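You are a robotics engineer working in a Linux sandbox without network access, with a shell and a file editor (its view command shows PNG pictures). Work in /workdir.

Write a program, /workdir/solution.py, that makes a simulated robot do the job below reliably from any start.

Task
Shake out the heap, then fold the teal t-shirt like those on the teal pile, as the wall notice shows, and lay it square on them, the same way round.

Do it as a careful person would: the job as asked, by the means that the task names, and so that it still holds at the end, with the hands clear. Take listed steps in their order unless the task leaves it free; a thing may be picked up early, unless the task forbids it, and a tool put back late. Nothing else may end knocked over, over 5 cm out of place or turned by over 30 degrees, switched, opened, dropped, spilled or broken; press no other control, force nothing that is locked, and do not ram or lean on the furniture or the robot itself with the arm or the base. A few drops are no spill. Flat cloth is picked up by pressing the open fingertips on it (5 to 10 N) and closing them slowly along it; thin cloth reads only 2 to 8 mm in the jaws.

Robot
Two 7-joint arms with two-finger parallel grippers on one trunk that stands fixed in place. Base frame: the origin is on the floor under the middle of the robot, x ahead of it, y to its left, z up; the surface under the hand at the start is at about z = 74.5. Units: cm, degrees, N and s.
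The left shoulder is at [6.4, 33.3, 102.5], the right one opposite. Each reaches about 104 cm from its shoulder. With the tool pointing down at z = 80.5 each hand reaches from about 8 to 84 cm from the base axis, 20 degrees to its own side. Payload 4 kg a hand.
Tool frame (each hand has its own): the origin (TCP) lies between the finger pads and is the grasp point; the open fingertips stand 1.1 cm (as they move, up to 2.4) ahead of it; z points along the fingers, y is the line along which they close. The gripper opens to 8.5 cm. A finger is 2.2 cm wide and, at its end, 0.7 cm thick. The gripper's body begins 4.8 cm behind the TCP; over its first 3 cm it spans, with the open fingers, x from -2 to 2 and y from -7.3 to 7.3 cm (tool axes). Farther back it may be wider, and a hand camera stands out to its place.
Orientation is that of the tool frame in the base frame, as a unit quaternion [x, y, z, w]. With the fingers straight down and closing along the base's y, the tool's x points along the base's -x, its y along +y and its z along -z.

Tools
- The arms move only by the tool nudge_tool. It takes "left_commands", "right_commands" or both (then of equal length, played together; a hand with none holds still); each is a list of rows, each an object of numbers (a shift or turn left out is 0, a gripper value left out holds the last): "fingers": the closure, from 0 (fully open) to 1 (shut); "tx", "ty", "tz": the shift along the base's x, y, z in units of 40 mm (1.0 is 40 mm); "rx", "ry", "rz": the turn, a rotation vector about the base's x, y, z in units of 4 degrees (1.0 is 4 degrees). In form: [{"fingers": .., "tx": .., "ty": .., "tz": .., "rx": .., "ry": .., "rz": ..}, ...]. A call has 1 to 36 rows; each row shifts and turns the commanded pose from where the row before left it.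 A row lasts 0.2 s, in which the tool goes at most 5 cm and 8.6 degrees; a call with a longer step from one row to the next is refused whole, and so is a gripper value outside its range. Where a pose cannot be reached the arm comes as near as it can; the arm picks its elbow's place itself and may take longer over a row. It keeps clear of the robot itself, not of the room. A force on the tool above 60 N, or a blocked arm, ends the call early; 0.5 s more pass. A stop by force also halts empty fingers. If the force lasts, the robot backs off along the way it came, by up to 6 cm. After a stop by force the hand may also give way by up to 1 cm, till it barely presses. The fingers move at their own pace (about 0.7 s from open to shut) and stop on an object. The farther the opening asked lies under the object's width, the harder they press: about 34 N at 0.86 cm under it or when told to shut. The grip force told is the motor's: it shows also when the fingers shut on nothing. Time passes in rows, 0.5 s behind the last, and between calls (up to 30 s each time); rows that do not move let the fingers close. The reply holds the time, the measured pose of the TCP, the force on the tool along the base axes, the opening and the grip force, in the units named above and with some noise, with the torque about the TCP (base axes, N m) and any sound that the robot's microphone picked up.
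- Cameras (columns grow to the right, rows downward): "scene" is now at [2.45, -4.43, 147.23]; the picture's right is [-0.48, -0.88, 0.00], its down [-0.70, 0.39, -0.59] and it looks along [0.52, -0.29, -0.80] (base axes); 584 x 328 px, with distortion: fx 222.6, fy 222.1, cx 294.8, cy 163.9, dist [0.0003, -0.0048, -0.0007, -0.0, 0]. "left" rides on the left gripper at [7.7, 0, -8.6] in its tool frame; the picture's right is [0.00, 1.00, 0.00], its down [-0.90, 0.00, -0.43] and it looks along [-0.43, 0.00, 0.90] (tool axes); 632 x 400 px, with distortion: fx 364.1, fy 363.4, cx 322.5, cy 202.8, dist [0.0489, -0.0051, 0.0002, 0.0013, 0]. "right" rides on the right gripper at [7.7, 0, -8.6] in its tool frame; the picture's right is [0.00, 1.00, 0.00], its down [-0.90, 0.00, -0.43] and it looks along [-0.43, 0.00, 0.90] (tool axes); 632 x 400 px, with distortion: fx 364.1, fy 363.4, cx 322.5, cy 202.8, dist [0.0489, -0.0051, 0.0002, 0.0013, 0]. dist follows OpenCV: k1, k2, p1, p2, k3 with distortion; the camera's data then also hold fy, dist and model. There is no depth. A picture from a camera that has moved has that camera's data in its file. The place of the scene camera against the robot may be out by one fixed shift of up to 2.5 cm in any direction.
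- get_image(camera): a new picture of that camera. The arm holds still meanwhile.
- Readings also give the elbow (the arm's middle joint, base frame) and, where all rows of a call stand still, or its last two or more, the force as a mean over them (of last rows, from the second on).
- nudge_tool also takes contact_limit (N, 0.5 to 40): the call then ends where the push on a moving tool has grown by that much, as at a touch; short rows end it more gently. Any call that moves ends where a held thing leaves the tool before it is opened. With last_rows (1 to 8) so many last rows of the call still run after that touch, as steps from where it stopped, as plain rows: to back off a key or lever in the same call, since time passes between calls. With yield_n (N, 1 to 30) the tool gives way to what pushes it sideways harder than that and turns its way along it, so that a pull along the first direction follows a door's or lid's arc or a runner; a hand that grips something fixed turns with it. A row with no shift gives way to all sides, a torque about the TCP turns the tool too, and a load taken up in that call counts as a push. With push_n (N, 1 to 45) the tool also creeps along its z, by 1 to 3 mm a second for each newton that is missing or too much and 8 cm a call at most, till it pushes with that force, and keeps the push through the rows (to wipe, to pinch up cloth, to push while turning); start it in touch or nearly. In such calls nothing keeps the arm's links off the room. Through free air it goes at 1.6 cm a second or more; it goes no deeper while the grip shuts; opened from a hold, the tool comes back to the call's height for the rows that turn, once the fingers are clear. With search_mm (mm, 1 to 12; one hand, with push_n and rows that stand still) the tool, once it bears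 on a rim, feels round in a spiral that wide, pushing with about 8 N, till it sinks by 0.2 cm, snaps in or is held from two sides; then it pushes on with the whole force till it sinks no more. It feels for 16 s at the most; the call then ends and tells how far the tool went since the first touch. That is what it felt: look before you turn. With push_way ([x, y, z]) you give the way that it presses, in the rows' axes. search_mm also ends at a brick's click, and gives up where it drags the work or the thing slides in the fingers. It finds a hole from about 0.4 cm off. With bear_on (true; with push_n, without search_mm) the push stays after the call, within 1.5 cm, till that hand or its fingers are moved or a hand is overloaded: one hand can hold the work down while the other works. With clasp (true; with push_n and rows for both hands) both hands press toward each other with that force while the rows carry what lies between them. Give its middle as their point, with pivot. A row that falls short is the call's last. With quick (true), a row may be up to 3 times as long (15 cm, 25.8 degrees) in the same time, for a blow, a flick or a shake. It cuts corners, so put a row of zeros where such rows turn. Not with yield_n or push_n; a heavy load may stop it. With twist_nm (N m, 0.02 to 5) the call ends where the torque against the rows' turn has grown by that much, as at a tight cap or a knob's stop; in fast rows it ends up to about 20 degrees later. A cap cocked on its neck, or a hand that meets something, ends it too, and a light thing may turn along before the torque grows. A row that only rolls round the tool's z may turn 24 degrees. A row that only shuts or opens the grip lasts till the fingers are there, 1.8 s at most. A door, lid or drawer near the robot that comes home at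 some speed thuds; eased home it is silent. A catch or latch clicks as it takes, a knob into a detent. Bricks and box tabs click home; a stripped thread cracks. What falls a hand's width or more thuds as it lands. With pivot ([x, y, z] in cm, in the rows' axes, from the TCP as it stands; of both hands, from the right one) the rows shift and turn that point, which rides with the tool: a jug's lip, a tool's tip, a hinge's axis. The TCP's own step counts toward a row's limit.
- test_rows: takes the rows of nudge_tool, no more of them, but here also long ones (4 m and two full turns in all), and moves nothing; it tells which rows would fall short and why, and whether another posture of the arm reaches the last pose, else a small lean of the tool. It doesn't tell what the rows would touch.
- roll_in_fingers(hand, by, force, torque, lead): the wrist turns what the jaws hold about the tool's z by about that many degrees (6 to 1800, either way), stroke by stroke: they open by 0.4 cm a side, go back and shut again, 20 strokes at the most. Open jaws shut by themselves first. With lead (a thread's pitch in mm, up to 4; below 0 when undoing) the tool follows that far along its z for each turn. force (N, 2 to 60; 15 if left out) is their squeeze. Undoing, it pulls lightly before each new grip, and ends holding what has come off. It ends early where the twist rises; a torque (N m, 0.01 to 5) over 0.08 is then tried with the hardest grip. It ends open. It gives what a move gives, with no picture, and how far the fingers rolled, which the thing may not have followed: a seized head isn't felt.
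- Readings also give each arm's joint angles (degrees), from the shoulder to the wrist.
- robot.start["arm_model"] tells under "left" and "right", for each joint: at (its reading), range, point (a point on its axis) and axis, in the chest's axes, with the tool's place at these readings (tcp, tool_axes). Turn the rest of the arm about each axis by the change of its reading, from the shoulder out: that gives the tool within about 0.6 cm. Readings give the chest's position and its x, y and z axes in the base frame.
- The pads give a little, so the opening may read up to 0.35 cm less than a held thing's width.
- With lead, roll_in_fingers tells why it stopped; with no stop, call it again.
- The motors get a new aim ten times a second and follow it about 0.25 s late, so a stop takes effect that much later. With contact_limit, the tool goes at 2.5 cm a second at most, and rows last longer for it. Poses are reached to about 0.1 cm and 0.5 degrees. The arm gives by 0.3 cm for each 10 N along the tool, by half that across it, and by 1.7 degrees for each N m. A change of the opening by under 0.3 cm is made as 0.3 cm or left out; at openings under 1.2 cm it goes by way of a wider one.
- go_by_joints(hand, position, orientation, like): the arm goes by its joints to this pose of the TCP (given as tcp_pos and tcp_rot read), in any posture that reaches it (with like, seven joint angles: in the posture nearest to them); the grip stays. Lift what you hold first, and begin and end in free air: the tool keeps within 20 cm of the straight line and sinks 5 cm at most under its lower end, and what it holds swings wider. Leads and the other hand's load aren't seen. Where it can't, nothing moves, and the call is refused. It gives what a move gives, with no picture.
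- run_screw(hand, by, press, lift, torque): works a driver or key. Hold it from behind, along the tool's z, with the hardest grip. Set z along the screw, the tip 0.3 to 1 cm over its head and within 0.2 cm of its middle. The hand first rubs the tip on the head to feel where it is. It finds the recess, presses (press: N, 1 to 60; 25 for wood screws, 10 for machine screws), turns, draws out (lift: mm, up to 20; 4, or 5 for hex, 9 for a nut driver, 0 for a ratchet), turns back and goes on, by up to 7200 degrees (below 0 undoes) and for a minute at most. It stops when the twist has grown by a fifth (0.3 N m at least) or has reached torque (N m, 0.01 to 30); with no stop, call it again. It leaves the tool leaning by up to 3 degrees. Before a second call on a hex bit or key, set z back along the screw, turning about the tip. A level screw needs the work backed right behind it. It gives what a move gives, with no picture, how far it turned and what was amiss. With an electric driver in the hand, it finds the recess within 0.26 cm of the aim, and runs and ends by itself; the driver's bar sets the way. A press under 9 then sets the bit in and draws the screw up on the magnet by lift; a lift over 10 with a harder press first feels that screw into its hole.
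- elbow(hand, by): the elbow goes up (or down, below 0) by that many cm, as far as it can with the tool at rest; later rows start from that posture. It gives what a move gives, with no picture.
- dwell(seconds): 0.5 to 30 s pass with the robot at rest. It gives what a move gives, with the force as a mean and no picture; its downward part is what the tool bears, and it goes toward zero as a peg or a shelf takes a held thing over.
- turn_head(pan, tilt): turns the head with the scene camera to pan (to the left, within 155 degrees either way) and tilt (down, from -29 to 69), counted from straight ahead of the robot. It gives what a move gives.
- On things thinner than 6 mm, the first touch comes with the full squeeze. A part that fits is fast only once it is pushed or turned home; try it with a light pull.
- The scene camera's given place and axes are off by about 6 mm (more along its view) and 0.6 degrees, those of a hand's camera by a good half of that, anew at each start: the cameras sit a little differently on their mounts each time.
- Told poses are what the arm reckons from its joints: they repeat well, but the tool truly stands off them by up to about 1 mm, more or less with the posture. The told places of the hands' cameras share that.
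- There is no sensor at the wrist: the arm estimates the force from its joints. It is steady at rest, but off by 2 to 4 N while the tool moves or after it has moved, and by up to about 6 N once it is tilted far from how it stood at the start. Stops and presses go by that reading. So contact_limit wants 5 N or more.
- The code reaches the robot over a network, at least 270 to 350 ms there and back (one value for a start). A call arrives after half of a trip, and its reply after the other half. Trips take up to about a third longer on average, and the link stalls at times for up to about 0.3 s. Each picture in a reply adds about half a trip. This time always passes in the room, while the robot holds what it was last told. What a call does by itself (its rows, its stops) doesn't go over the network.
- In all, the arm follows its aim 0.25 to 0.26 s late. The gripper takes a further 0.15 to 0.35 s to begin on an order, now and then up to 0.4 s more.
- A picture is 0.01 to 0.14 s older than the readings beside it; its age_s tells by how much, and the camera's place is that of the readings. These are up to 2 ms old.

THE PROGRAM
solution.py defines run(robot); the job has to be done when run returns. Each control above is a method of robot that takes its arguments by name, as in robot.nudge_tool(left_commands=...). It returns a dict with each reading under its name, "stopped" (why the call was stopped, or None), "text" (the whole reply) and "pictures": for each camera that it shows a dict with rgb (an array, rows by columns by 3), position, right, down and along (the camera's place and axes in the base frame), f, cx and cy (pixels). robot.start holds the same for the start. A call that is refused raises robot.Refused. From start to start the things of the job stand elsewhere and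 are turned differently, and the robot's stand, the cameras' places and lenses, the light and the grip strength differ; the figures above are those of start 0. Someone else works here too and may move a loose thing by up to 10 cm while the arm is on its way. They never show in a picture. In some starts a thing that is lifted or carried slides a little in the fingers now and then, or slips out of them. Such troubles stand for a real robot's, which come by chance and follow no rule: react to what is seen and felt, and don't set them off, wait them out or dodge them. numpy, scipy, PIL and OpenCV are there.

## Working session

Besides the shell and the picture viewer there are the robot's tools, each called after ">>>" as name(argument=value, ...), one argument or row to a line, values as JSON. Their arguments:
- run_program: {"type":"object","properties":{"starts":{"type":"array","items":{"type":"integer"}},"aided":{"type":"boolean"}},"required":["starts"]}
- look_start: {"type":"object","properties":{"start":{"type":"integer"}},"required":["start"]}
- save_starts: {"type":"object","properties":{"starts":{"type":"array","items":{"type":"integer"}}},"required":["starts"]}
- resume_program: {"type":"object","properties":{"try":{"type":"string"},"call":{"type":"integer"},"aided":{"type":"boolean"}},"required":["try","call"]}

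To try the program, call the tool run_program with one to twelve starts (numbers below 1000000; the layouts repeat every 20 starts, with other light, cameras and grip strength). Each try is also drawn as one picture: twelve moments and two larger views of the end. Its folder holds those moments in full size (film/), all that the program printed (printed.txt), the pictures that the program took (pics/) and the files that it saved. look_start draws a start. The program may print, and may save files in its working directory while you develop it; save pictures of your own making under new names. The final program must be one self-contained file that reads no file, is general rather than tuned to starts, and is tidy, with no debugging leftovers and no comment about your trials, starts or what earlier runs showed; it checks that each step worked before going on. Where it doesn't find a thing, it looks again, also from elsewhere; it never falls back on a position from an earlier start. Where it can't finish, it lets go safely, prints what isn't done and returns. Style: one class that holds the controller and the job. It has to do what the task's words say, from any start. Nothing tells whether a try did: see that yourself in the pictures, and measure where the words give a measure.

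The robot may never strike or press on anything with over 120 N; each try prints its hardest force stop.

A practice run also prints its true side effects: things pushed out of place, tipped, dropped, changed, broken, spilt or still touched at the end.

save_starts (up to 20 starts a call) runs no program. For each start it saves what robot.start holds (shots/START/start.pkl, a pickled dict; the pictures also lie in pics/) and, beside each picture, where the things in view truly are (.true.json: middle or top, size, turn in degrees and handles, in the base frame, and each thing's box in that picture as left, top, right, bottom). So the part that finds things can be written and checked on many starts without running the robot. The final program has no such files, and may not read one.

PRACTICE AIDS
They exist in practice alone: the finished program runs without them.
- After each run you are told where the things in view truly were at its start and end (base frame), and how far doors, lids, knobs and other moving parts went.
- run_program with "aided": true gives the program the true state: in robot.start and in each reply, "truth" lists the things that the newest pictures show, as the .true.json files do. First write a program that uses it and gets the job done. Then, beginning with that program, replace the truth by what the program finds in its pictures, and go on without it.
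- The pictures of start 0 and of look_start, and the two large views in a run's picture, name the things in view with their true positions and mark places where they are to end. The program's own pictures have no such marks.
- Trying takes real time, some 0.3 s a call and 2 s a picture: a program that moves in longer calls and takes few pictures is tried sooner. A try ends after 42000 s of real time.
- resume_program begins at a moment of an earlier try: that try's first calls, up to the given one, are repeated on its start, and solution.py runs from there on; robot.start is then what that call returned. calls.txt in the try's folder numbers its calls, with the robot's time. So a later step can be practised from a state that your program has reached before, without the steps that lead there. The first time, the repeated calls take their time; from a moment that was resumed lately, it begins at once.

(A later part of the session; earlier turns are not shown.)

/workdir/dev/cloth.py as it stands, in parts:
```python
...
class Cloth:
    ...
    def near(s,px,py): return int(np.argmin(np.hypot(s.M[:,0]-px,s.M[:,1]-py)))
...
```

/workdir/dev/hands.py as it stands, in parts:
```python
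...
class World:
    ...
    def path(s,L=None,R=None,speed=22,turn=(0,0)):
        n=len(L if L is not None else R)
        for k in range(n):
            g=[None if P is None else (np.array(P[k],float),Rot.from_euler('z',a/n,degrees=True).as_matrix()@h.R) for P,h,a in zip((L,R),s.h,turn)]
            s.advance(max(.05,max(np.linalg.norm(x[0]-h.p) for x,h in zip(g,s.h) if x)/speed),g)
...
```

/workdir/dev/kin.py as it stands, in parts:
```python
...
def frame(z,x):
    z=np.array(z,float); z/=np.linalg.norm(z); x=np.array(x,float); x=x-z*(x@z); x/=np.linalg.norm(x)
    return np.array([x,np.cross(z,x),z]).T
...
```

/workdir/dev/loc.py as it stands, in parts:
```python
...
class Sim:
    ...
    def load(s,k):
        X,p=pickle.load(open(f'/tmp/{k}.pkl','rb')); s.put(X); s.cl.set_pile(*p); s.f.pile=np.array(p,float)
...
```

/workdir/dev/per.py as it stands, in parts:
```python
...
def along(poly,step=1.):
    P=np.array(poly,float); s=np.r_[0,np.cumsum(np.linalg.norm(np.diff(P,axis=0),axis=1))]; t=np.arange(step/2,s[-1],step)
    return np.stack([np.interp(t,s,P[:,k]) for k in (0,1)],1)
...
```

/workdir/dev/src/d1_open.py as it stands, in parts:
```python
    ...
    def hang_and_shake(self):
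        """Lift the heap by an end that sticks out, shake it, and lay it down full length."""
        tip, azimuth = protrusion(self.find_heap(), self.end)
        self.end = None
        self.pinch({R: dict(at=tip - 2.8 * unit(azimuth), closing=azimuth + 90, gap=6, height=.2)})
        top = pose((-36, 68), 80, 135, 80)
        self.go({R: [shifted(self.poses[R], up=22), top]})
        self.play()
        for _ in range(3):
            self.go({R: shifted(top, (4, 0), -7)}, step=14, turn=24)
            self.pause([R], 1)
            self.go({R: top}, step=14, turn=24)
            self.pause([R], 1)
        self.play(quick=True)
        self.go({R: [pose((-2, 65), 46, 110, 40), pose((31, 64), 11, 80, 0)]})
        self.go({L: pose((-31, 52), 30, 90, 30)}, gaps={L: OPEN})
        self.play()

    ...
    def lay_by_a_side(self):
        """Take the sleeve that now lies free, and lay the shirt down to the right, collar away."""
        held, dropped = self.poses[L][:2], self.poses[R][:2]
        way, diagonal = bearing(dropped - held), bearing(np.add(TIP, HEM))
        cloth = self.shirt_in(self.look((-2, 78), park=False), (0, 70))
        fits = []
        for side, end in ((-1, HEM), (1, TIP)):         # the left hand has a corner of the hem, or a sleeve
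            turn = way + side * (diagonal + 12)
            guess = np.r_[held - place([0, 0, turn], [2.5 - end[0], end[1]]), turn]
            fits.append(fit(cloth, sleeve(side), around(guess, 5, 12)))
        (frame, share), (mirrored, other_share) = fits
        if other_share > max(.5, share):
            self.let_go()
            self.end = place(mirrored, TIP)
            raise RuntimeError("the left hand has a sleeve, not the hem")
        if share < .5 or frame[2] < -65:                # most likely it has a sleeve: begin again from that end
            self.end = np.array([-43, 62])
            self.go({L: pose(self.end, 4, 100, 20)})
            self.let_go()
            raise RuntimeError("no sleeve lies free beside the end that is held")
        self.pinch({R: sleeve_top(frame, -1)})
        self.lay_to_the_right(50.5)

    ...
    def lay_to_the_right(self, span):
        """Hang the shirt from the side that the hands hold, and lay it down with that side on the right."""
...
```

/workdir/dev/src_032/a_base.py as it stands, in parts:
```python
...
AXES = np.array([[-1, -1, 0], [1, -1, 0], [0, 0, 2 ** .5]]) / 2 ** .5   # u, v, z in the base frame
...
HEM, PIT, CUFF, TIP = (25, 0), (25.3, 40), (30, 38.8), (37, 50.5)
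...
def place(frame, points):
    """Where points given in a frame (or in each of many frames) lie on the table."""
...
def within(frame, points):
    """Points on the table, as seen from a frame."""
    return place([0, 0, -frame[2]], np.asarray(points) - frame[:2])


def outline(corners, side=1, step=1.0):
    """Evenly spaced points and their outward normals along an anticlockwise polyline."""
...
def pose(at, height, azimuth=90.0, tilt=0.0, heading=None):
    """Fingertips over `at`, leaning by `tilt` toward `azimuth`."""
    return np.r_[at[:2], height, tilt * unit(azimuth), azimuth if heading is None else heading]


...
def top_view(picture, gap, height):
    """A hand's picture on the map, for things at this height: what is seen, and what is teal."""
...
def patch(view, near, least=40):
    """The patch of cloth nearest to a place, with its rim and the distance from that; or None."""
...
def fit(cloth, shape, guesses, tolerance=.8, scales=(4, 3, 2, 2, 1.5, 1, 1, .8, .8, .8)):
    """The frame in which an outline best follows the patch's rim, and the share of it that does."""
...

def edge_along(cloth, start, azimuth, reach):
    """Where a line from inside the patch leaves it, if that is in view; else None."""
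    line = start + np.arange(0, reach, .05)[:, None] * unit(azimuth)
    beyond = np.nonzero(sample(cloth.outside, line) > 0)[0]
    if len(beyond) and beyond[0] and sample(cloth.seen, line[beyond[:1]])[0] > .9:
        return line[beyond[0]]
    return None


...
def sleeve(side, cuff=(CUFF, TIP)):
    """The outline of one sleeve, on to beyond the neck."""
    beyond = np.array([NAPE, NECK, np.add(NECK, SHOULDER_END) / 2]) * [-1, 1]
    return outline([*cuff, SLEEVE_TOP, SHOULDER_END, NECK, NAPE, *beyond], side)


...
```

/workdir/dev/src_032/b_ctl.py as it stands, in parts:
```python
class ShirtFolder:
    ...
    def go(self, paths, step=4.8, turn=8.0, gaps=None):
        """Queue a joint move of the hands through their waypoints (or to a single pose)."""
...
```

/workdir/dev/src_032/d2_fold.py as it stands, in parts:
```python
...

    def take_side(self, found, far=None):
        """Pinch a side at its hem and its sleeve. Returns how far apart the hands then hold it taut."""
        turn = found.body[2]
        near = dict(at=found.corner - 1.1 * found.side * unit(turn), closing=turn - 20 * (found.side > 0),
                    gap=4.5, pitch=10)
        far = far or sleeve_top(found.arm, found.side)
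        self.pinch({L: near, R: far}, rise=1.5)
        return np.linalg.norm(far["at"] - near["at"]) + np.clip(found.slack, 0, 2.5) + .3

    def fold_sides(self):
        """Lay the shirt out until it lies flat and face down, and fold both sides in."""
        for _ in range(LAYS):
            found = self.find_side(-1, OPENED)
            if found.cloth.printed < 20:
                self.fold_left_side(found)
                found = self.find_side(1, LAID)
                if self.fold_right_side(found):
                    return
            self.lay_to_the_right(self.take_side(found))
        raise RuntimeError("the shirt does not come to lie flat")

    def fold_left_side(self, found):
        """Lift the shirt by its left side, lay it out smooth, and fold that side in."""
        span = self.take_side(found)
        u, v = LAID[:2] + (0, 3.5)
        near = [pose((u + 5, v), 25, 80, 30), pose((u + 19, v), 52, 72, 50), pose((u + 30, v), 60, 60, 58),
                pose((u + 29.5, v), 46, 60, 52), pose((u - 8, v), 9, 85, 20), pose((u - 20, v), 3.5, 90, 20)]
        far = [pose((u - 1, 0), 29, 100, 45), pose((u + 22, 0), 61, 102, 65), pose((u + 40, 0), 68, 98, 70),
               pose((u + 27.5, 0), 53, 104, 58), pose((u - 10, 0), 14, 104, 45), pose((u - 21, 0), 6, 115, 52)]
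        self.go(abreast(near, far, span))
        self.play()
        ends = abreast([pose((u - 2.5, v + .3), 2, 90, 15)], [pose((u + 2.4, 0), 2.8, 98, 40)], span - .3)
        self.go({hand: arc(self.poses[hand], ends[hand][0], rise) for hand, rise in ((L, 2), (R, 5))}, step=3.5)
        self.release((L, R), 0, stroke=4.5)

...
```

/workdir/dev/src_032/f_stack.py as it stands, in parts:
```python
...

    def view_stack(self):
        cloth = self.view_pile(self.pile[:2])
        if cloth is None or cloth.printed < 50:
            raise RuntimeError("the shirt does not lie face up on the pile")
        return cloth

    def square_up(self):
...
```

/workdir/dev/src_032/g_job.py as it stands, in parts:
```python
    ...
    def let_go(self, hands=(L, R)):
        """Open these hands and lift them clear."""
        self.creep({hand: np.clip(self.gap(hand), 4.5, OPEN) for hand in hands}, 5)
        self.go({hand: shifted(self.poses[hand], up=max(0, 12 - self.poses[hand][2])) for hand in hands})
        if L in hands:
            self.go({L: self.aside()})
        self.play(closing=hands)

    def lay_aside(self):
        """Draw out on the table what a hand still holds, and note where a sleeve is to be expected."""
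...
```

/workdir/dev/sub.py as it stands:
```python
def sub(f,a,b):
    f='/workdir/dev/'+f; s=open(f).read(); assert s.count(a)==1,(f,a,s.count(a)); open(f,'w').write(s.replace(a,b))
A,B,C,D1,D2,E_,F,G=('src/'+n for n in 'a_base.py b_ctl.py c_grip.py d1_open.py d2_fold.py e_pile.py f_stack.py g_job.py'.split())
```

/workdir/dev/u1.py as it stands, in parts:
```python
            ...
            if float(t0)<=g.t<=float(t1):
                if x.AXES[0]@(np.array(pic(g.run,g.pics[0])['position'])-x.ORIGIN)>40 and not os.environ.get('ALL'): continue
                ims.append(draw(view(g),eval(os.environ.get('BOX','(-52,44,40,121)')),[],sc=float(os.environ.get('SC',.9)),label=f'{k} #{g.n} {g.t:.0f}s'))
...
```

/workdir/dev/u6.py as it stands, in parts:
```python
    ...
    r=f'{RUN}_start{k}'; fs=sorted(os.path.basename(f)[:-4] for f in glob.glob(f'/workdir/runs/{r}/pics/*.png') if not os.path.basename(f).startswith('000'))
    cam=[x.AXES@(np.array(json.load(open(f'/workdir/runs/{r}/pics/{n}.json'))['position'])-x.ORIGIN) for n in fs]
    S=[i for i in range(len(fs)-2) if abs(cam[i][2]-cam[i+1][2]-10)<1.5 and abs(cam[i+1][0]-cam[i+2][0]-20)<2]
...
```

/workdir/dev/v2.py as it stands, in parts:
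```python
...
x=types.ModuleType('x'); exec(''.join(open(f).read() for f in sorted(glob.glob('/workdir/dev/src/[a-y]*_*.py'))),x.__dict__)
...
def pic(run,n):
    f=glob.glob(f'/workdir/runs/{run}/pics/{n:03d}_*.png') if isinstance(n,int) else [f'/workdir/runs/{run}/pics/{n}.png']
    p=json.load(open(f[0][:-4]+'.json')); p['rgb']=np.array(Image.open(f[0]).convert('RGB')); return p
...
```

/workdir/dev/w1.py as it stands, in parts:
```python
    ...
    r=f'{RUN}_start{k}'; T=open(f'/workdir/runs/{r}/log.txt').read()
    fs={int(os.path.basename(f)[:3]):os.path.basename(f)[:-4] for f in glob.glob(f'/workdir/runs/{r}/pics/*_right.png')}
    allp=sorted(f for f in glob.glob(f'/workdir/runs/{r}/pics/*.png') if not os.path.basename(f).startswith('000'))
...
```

View /workdir/dev/o.png

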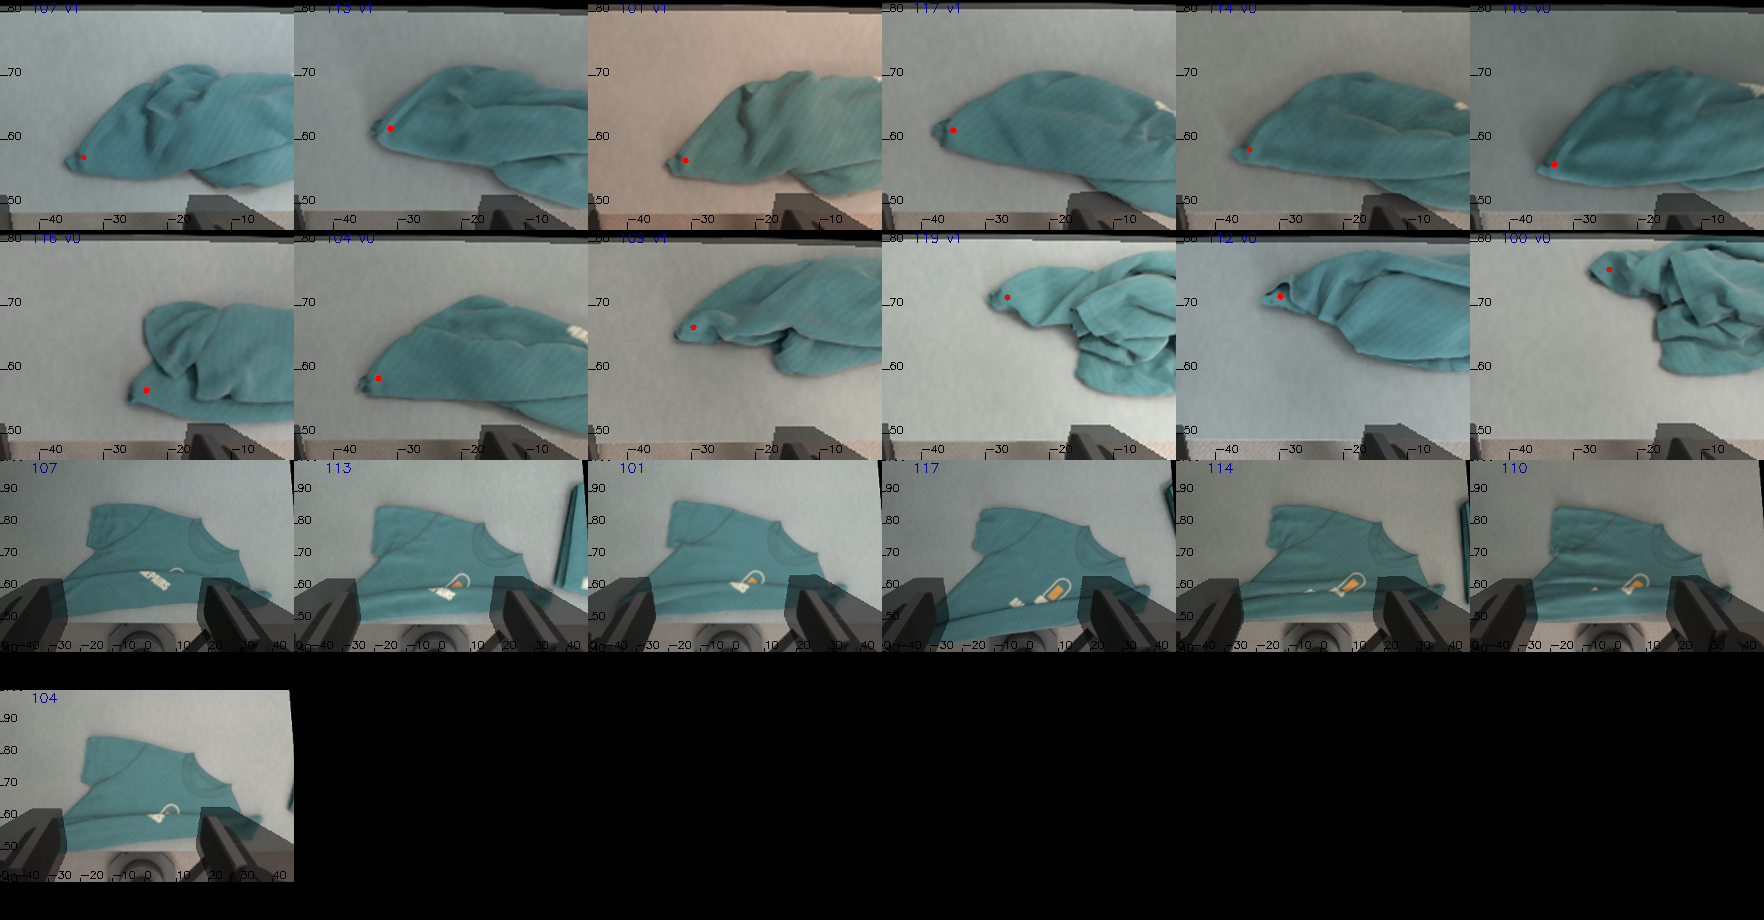

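>>> save_starts(
  starts=[0],
)

```text
shots/0: start.pkl, pics/000_scene.true.json, pics/000_right.true.json, pics/000_left.true.json
```

```bash
cd /workdir/dev; cat > e17.py <<'EOF'
from sub import *
sub(D1,"top = pose((-36, 68), 80, 135, 80)","top = pose((-50, 67), 84, 145, 90)")
sub(D1,"""        self.go({R: [pose((-2, 65), 46, 110, 40), pose((31, 64), 11, 80, 0)]})
""","""        self.go({R: [pose((-21, 66), 64, 125, 62),      # a shallow touchdown makes the lower end trail, not fold under
                     pose((-1, 65), 45, 110, 40), pose((33, 64), 11, 80, 0)]})
""")
sub(D1,"""        (frame, share), (mirrored, other_share) = fits
        if other_share > max(.5, share):
            self.let_go()
            self.end = place(mirrored, TIP)
            raise RuntimeError("the left hand has a sleeve, not the hem")
        if share < .5 or frame[2] < -65:                # most likely it has a sleeve: begin again from that end
            self.end = np.array([-43, 62])
            self.go({L: pose(self.end, 4, 100, 20)})
            self.let_go()
""","""        (frame, share), (_, other_share) = fits
        if share < max(.5, other_share) or frame[2] < -65:      # most likely a sleeve: begin again from that end
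            self.lay_aside()
            self.end = self.poses[L][:2]
            self.let_go()
""")
sub(D2,'''    def take_side(self, found, far=None):
        """Pinch a side at its hem and its sleeve. Returns how far apart the hands then hold it taut."""
''','''    def take_side(self, found, far=None):
        """Pinch a side at its hem and its sleeve. Returns how far apart the two grips lay."""
''')
sub(D2,"""np.linalg.norm(far["at"] - near["at"]) + np.clip(found.slack, 0, 2.5) + .3""","""np.linalg.norm(far["at"] - near["at"])""")
sub(D2,"""            if found.cloth.printed < 20:
""","""            if found.cloth.printed < 20:
                if found.slack > 8:
                    raise RuntimeError("the hem is turned up")
""")
sub(D2,"self.lay_to_the_right(self.take_side(found))","self.lay_to_the_right(self.take_side(found) + np.clip(found.slack, 0, 10))")
sub(D2,"span = self.take_side(found)\n","span = self.take_side(found) + np.clip(found.slack, 0, 2.5) + .3\n")
sub(A,'''def edge_along(''','''def beneath(cloth, shape, frame):
    """The frame nearest to this one in which an outline lies wholly under the patch."""
    outside = np.maximum(cloth.outside - .4, 0)
    bare = SimpleNamespace(outside=outside, slope=cloth.slope, seen=cloth.seen * (outside > 0))
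    return fit(bare, shape, frame, scales=(5,) * 4)[0]


def edge_along(''')
sub(F,'''    def view_stack(self):
''','''    def view_stack(self):
        """The patch of the pile with the shirt on it. Notes where the pile has been dragged along."""
''')
sub(F,'''does not lie face up on the pile")
''','''does not lie face up on the pile")
        self.pile = beneath(cloth, self.pile_shape, self.pile)
''')
EOF
python3 e17.py; cat > w5.py <<'EOF'
from u1 import *
import u1
for run,ks in (('031',[66,68,74,69,71,64,65,70,75]),('032',[77,78,80,81,83,85])):
  for k in ks:
    r=f'{run}_start{k}'; fs=sorted(os.path.basename(f)[:-4] for f in glob.glob(f'/workdir/runs/{r}/pics/*_right.png') if not os.path.basename(f).startswith('000'))
    cam=[x.AXES@(np.array(json.load(open(f'/workdir/runs/{r}/pics/{n}.json'))['position'])-x.ORIGIN) for n in fs]
    for j in range(3,len(fs)-1):
        if -30<cam[j][0]<-12 and -2<cam[j-1][0]<16 and -2<cam[j+1][0]<16 and abs(cam[j-1][0]-cam[j+1][0])<5:
            c0=x.patch(x.top_view(pic(r,fs[j-1]),8.5,3.3),cam[j-1][:2]+(0,2),least=300)
            fr,sh=x.fit(c0,x.outline(x.HALF*[(-1,.75),(-1,-1),(1,-1),(1,.75)]),[np.r_[cam[j-1][:2]+(0,2),t] for t in (0,15)])
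            if sh<.5 or np.abs(x.within(fr,c0.rim)).max()>25: continue
            shape=x.outline(x.within(fr,c0.rim)); co=x.HALF*[(-1,-1),(1,-1),(1,1),(-1,1)]; p=fr
            for i in range(j+1,min(j+3,len(fs))):
                if np.abs(cam[i]-cam[j+1]).max()>1.5: break
                cl=x.patch(x.top_view(pic(r,fs[i]),8.5,4.2),fr[:2],least=300); p=x.beneath(cl,shape,p); o=[]
                for f0 in (fr,p):
                    both,_=x.fit(cl,shape,f0,scales=(5,)*5); f=f0+1.8*(both-f0); o+=[np.abs(x.within(f0,x.place(f,co))-co).max(),(np.abs(x.within(f0,cl.rim))-x.HALF).max()]
                print(k,fs[i][:3],'moved',np.r_[x.within(fr,p[:2]),p[2]-fr[2]],'miss/over before %.1f %.1f  after %.1f %.1f'%tuple(o))
EOF
python3 w5.py
```

```text
68 109 moved [0. 0. 0.] miss/over before 0.9 0.9  after 0.9 0.9
68 118 moved [0. 0. 0.] miss/over before 0.8 0.9  after 0.8 0.9
74 105 moved [0. 0. 0.] miss/over before 1.5 1.5  after 1.5 1.5
74 114 moved [0. 0. 0.] miss/over before 1.6 1.6  after 1.6 1.6
71 105 moved [0. 0. 0.] miss/over before 2.7 1.4  after 2.7 1.4
71 111 moved [0. 0. 0.] miss/over before 1.7 1.4  after 1.7 1.4
71 343 moved [0. 0. 0.] miss/over before 3.4 1.6  after 3.4 1.6
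71 348 moved [0. 0. 0.] miss/over before 0.3 1.4  after 0.3 1.4
64 105 moved [0. 0. 0.] miss/over before 3.8 1.3  after 3.8 1.3
64 111 moved [0. 0. 0.] miss/over before 1.7 0.7  after 1.7 0.7
75 219 moved [0. 0. 0.] miss/over before 2.3 0.8  after 2.3 0.8
75 224 moved [0. 0. 0.] miss/over before 1.9 0.9  after 1.9 0.9
77 112 moved [0. 0. 0.] miss/over before 1.9 1.4  after 1.9 1.4
77 121 moved [0. 0. 0.] miss/over before 2.4 1.9  after 2.4 1.9
78 124 moved [0. 0. 0.] miss/over before 3.8 4.8  after 3.8 4.8
78 129 moved [0. 0. 0.] miss/over before 1.1 1.6  after 1.1 1.6
80 111 moved [0. 0. 0.] miss/over before 2.3 2.7  after 2.3 2.7
80 120 moved [0. 0. 0.] miss/over before 2.4 2.8  after 2.4 2.8
81 113 moved [0. 0. 0.] miss/over before 2.2 1.3  after 2.2 1.3
81 122 moved [0. 0. 0.] miss/over before 2.3 1.3  after 2.3 1.3
83 115 moved [0. 0. 0.] miss/over before 1.5 1.1  after 1.5 1.1
83 124 moved [0. 0. 0.] miss/over before 1.5 1.2  after 1.5 1.2
85 115 moved [0. 0. 0.] miss/over before 1.5 1.1  after 1.5 1.1
85 124 moved [0. 0. 0.] miss/over before 1.3 1.0  after 1.3 1.0
```

```bash
cd /workdir/dev; ls; cat build.sh; wc -l src/*; cat w5.py
```

```text
__pycache__
a.pkl
a.png
a123.png
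a456.png
af.pkl
b.pkl
b.png
b123.png
b456.png
batch.t0
bf.pkl
bot.py
build.sh
cloth.py
dry.py
dry2.py
e1.py
e10.py
e11.py
e12.py
e13.py
e14.py
e15.py
e16.py
e17.py
e2.py
e3.py
e4.py
e5.py
e6.py
e7.py
e8.py
e9.py
exp006.py
exp019.py
exp020.py
exp021.py
exp022.py
fl.py
fl2.py
fl3.py
geo.py
h1.py
hands.py
hm.py
hooks.py
ix.py
jit.py
k1.py
k2.py
kin.py
l1.py
l2.py
l3.py
l4.py
l5.py
l6.py
l7.py
l8.py
l9.py
lib.py
loc.py
m0.py
m1.py
m2.py
m2b.py
m3.py
m4.py
m5.py
m6.py
m7.py
m8.py
mock.py
mont.py
n0.py
n1.py
o.png
o1.png
o2.png
o3.png
o_hm.png
ox1.png
ox2.png
p1.py
p2.py
par.sh
per.py
q1.py
q2.py
q3.py
q4.py
r.png
r2.pkl
r3.pkl
r4.pkl
render.py
run2.sh
s.png
s2.pkl
s3.pkl
s4.pkl
script.py
seq.py
src
src_026
src_027
src_028
src_029
src_030
src_031
src_032
src_pre7
st.py
sub.py
t1.py
t10.py
t11.py
t12.py
t13.py
t14.py
t15.py
t2.py
t3.py
t4.py
t5.py
t6.py
t7.py
t8.py
t9.py
tl.py
tm.py
tv.py
two.sh
u1.py
u2.py
u3.py
u4.py
u5.py
u6.py
v2.py
w1.py
w2.py
w3.py
w4.py
w5.py
x23.py
x24.py
x25.py
x27.py
x28.py
x29.py
x30.py
x31.py
x32.py
x33.py
y0.py
y0b.py
z0.py
z1.py
z10.py
z2.py
z3.py
z4.py
z5.py
z6.py
z7.py
z8.py
z9.py
#!/bin/sh
# build.sh [experiment]: solution.py = src/* (+ hooks + experiment)
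cd /workdir/dev
if [ -n "$1" ]; then cat src/[a-y]*_*.py hooks.py $1.py > ../solution.py; else cat src/*.py > ../solution.py; fi
  383 src/a_base.py
  162 src/b_ctl.py
   54 src/c_grip.py
   92 src/d1_open.py
  129 src/d2_fold.py
   66 src/e_pile.py
  130 src/f_stack.py
   95 src/g_job.py
    4 src/z_run.py
 1115 total
from u1 import *
import u1
for run,ks in (('031',[66,68,74,69,71,64,65,70,75]),('032',[77,78,80,81,83,85])):
  for k in ks:
    r=f'{run}_start{k}'; fs=sorted(os.path.basename(f)[:-4] for f in glob.glob(f'/workdir/runs/{r}/pics/*_right.png') if not os.path.basename(f).startswith('000'))
    cam=[x.AXES@(np.array(json.load(open(f'/workdir/runs/{r}/pics/{n}.json'))['position'])-x.ORIGIN) for n in fs]
    for j in range(3,len(fs)-1):
        if -30<cam[j][0]<-12 and -2<cam[j-1][0]<16 and -2<cam[j+1][0]<16 and abs(cam[j-1][0]-cam[j+1][0])<5:
            c0=x.patch(x.top_view(pic(r,fs[j-1]),8.5,3.3),cam[j-1][:2]+(0,2),least=300)
            fr,sh=x.fit(c0,x.outline(x.HALF*[(-1,.75),(-1,-1),(1,-1),(1,.75)]),[np.r_[cam[j-1][:2]+(0,2),t] for t in (0,15)])
            if sh<.5 or np.abs(x.within(fr,c0.rim)).max()>25: continue
            shape=x.outline(x.within(fr,c0.rim)); co=x.HALF*[(-1,-1),(1,-1),(1,1),(-1,1)]; p=fr
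            for i in range(j+1,min(j+3,len(fs))):
                if np.abs(cam[i]-cam[j+1]).max()>1.5: break
                cl=x.patch(x.top_view(pic(r,fs[i]),8.5,4.2),fr[:2],least=300); p=x.beneath(cl,shape,p); o=[]
                for f0 in (fr,p):
                    both,_=x.fit(cl,shape,f0,scales=(5,)*5); f=f0+1.8*(both-f0); o+=[np.abs(x.within(f0,x.place(f,co))-co).max(),(np.abs(x.within(f0,cl.rim))-x.HALF).max()]
                print(k,fs[i][:3],'moved',np.r_[x.within(fr,p[:2]),p[2]-fr[2]],'miss/over before %.1f %.1f  after %.1f %.1f'%tuple(o))
```

```bash
cd /workdir/dev; cat src/f_stack.py src/g_job.py src/z_run.py
```

```text
    # ------------------------------------------------------------ turning over onto the pile

    def find_package(self, near):
        """Look at the folded shirt from above: its frame and size."""
        frame, size = box(self.shirt_in(self.look(near, 1.0), near))
        if np.abs(size - 2 * HALF).max() > 2.8:
            raise RuntimeError("the folded shirt is not the size of those on the pile")
        return frame, size

    def slide(self, start, goal, marks, height):
        """Slide the folded shirt from one frame to another, with fingertips pressed on these marks."""
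        closing = {L: bearing(start[:2] - SHOULDER[L][:2]) - 95, R: start[2]}
        starts, ends = ({hand: stance(hand, place(frame, mark), closing[hand], 2, height, pitch=18)
                         for hand, mark in marks.items()} for frame in (start, goal))
        self.go({hand: [shifted(p, up=10), shifted(p, up=3)] for hand, p in starts.items()}, gaps={L: 2, R: 2})
        self.go(starts, step=1.5)
        self.play()
        self.bear(starts, 8)
        self.go({hand: shifted(p, up=self.poses[hand][2] - starts[hand][2]) for hand, p in ends.items()}, step=3)
        self.creep({L: 2, R: 2}, 1, up=.01)
        self.go({hand: shifted(p, up=8) for hand, p in ends.items()})

    def slide_package(self):
        """Draw the folded shirt to the left, to make room for the pile."""
        frame, size = self.find_package(np.array([LAID[0], 66]))
        self.slide(frame, PACKAGE, {L: (5, 4.5) - size / 2, R: (6.5, 24) - size / 2}, .6)

    def fetch_pile(self):
        """Slide the pile up beside the folded shirt, where both hands reach it."""
        frame, size = self.package = self.find_package(PACKAGE[:2])
        self.home = self.find_pile(self.pile[:2])
        for room, tolerance in ((10, (3, 3, 10)), (2.5, (2.3, 4, 10))):
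            self.move_pile(np.r_[place(frame, [(size[0] + WIDTH) / 2 + room, -.4]), frame[2] + 1], tolerance)

    def turn_over(self):
        """Take the left edge with both hands and roll the shirt over, low, onto the pile.

        The hands turn with the cloth, as far as the arms allow, so that its halves keep together.
        """
        frame, size = self.package
        cloth = self.shirt_in(self.look(frame[:2], 1.0), frame[:2])
        grips, ends = {}, {}
        for hand, inside, inward, bite, gap, lean, beyond in (
                (L, 8 - size / 2, frame[2] + 45, 1.7, 4.3, dict(scoop=22, pitch=10), (-1.15, .35)),
                (R, (0, 24 - size[1] / 2), frame[2], 2.35, 5.5, dict(scoop=18, pitch=25), (1.2, .5))):
            edge = edge_along(cloth, place(frame, inside), inward + 180, 22)
            if edge is None:
                raise RuntimeError("the folded shirt's edge is not in view")
            at = edge + bite * unit(inward)
            grips[hand] = dict(lean, at=at, closing=inward, gap=gap, heading=inward + 90, firm=True)
            ends[hand] = place(self.pile, within(frame, at + (gap / 2 - 2.75) * unit(inward)) * [-1, 1] + beyond)
        self.pinch(grips, force=9, rise=1.5)
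        self.stacked = True
        way, near, far = self.pile[2], self.poses[L], self.poses[R]
        paths = {L: [], R: []}
        for share, height, turned in (.1, 6.3, 12), (.27, 9.7, 36), (.6, 10.5, 64), (.82, 10.5, 80), (1, 6, 80):
            over = Rotation.from_rotvec(np.r_[unit(way + 90), 0] * turned, degrees=True).as_matrix()
            tips = np.r_[far[:2] + share * (ends[R] - far[:2]), height]
            paths[R].append(pose_from(tips, over @ attitude(far), far[5]))
            paths[L].append(np.r_[near[:2] + share * (ends[L] - near[:2]), height,
                                  near[3:5] + share * ((22, 24) - near[3:5]), near[5] - 50 * share ** .8])
        self.go(paths, step=4)
        self.creep({L: 2.2, R: 2.2}, 4, .15 * unit(way), .02)
        self.go({L: shifted(self.poses[L], 3.5 * unit(way - 22)), R: shifted(self.poses[R], 4.5 * unit(way))}, step=2)
        self.go({hand: shifted(self.poses[hand], up=7) for hand in paths})

    def view_stack(self):
        """The patch of the pile with the shirt on it. Notes where the pile has been dragged along."""
        cloth = self.view_pile(self.pile[:2])
        if cloth is None or cloth.printed < 50:
            raise RuntimeError("the shirt does not lie face up on the pile")
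        self.pile = beneath(cloth, self.pile_shape, self.pile)
        return cloth

    def square_up(self):
        """Slide the shirt on the pile until their edges agree."""
        for slides_left in (2, 1, 0):
            both, _ = fit(self.view_stack(), self.pile_shape, self.pile, scales=(5,) * 5)
            frame = self.pile + 1.8 * (both - self.pile)        # only the edges that overhang show in the outline
            corners = HALF * [(-1, -1), (1, -1), (1, 1), (-1, 1)]
            if not (slides_left and 2.5 < np.abs(within(self.pile, place(frame, corners)) - corners).max() < 8):
                return
            lead = {y: within(frame, place(self.pile, [0, y]))[0] for y in (-13, 6)}
            marks = {L: (np.clip(5 * lead[-13], -7, 3), -13), R: (np.clip(5 * lead[6], -7, 7), 6)}
            self.slide(frame, self.pile, marks, PILE_TOP + .6)

    def pat(self, spots, gap):
        """Press the fingertips on the stack at these places in the pile's frame."""
        for spot in spots:
            down = stance(R, place(self.pile, spot), self.pile[2], gap, PILE_TOP + .45)
            self.go({R: shifted(down, up=6)}, gaps={R: gap})
            self.go({R: down}, step=2.1)
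            self.creep({R: gap}, 1, up=.01)
            self.go({R: shifted(down, up=6)}, step=3.1)
        self.play()

    def survey_stack(self):
        """Look at the stack from three places: its patch and its relief."""
        cloth = self.view_stack()
        self.pile_shape = outline(within(self.pile, cloth.rim))
        pictures = [self.picture(R)]
        for way, up in ((10, -3), -10), ((-20, 0), 0):
            self.go({R: shifted(self.poses[R], way, up)})
            self.play()
            pictures.append(self.picture(R))
        return (cloth, *relief(pictures, self.pile))

    def smooth_stack(self):
        """Pat the shirt flat, and see that it lies square on the pile with its print in the middle."""
        self.pat([(0, 7), *((x, y) for x in (-8.8, 8.5) for y in (12, 6.5, 1, -4.5, -10, -15))], gap=5)
        cloth, places, heights = self.survey_stack()
        for _ in range(2):
            spots = humps(places, heights)
            if spots:
                self.pat(spots, gap=2.5)
                cloth, places, heights = self.survey_stack()
        inner = np.all(np.abs(places) < HALF - 3, axis=-1) & (places[..., 1] < 6)
        faults = {"it overhangs the pile": (np.abs(self.pile_shape[0]) - HALF).max() > 2.7,
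                  "it leaves part of the pile bare": np.mean(heights[inner] > .3) < .88,
                  "its collar is off the middle": abs(within(self.pile, cloth.ink).mean(0)[0]) > 3.5,
                  "part of it stands up": np.percentile(heights, 99) - np.median(heights) > 2.3}
        if any(faults.values()):
            raise RuntimeError(", ".join(fault for fault, found in faults.items() if found))

    def return_pile(self):
        """Slide the pile back to where it stood."""
        if self.home is not None:
            self.move_pile(self.home, (2, 2.5, 10))
            self.home = None

    # ------------------------------------------------------------ the job

    def let_go(self, hands=(L, R)):
        """Open these hands and lift them clear."""
        self.creep({hand: np.clip(self.gap(hand), 4.5, OPEN) for hand in hands}, 5)
        self.go({hand: shifted(self.poses[hand], up=max(0, 12 - self.poses[hand][2])) for hand in hands})
        if L in hands:
            self.go({L: self.aside()})
        self.play(closing=hands)

    def lay_aside(self):
        """Draw out on the table what a hand still holds, and note where a sleeve is to be expected."""
        if self.stacked:
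            return
        if self.holds(R):
            self.let_go([L])
            self.go({R: [shifted(self.poses[R], up=max(0, 30 - self.poses[R][2])),
                         pose((-30, 96), 58, 125, 72), pose((-32, 62), 6, 110, 20)]})
            self.end = np.array([-32, 62])
        elif self.holds(L) and self.home is None:
            self.let_go([R])
            self.go({R: pose((40, 72), 45, 70, 20)})
            self.go({L: [pose((-34, 56), 84, 95, 90), pose((-40, 66), 80, 98, 100),
                         pose((-15, 65), 46, 80, 55), pose((15, 63), 6, 62, 30)]})
            self.end = np.array([-40, 66])
        self.play()

    def clear_pile(self):
        """Take the shirt off the pile again, if it lies there: by an end that trails, or by the nape."""
        if not self.stacked:
            return
        cloth = patch(self.look(self.pile[:2] - (8, 0), 2), self.pile[:2], least=300)
        if cloth is None:
            raise RuntimeError("the pile is not in view")
        beyond = (np.abs(within(self.pile, cloth.rim)) - HALF).max(1) * (cloth.rim[:, 1] > NEAR_EDGE + 2)
        if beyond.max() > 8:
            tip = cloth.rim[np.argmax(beyond)]
            grip = dict(at=tip - 3 * unit(outward(cloth, tip)), closing=outward(cloth, tip) + 90, gap=6, height=.4)
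        else:
            grip = dict(at=place(self.pile, [0, 14]), closing=self.pile[2], gap=4.5, height=PILE_TOP + .2)
        self.pinch({R: grip})
        self.stacked = False
        self.lay_aside()
        self.let_go()
        self.end = np.array([-20, 100])

    def make_way(self):
        """Lift the right arm out of the left one's way."""
        self.straighten(R)
        self.go({R: shifted(self.poses[R], up=np.clip(50 - self.poses[R][2], 0, 15))})
        self.play(closing=(L, R))

    def attempt(self, *steps):
        """Take these steps in turn. Returns what went wrong, with the hands free, or None."""
        try:
            for step in steps:
                step()
            return None
        except (RuntimeError, ValueError, self.robot.Refused) as error:
            trouble = f"{step.__name__.replace('_', ' ')}: {error}"
        for remedy in (self.lay_aside, *(self.let_go, self.make_way) * 2, self.let_go):
            self.rows = []
            for hand in (L, R):
                self.resync(hand)
            try:
                remedy()
            except (RuntimeError, self.robot.Refused):
                continue
            if remedy == self.let_go:
                break
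        return trouble

    def locate_pile(self):
        self.find_pile(np.array([60, 77.]) if self.pile is None else self.pile[:2])

    def work(self):
        """Do the job, beginning anew from the heap where a step goes wrong."""
        for _ in range(ATTEMPTS):
            trouble = self.attempt(
                self.clear_pile, self.locate_pile, self.return_pile,
                self.hang_and_shake, self.spread_by_the_ends, self.lay_by_a_side,
                self.fold_sides, self.fold_hem,
                self.slide_package, self.fetch_pile, self.turn_over, self.square_up, self.smooth_stack)
            if trouble and self.stacked:
                trouble = self.attempt(self.square_up, self.smooth_stack)
            if trouble is None:
                break
            print(f"A step went wrong ({trouble}).")
            if self.reading["t"] > PATIENCE:
                break
        if trouble:
            print("Not done: the shirt does not lie neatly folded on the pile.")
        if self.attempt(self.return_pile) and self.attempt(self.locate_pile, self.return_pile):
            print("Not done: the pile is not back in its place.")


def run(robot):
    ShirtFolder(robot).work()
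```

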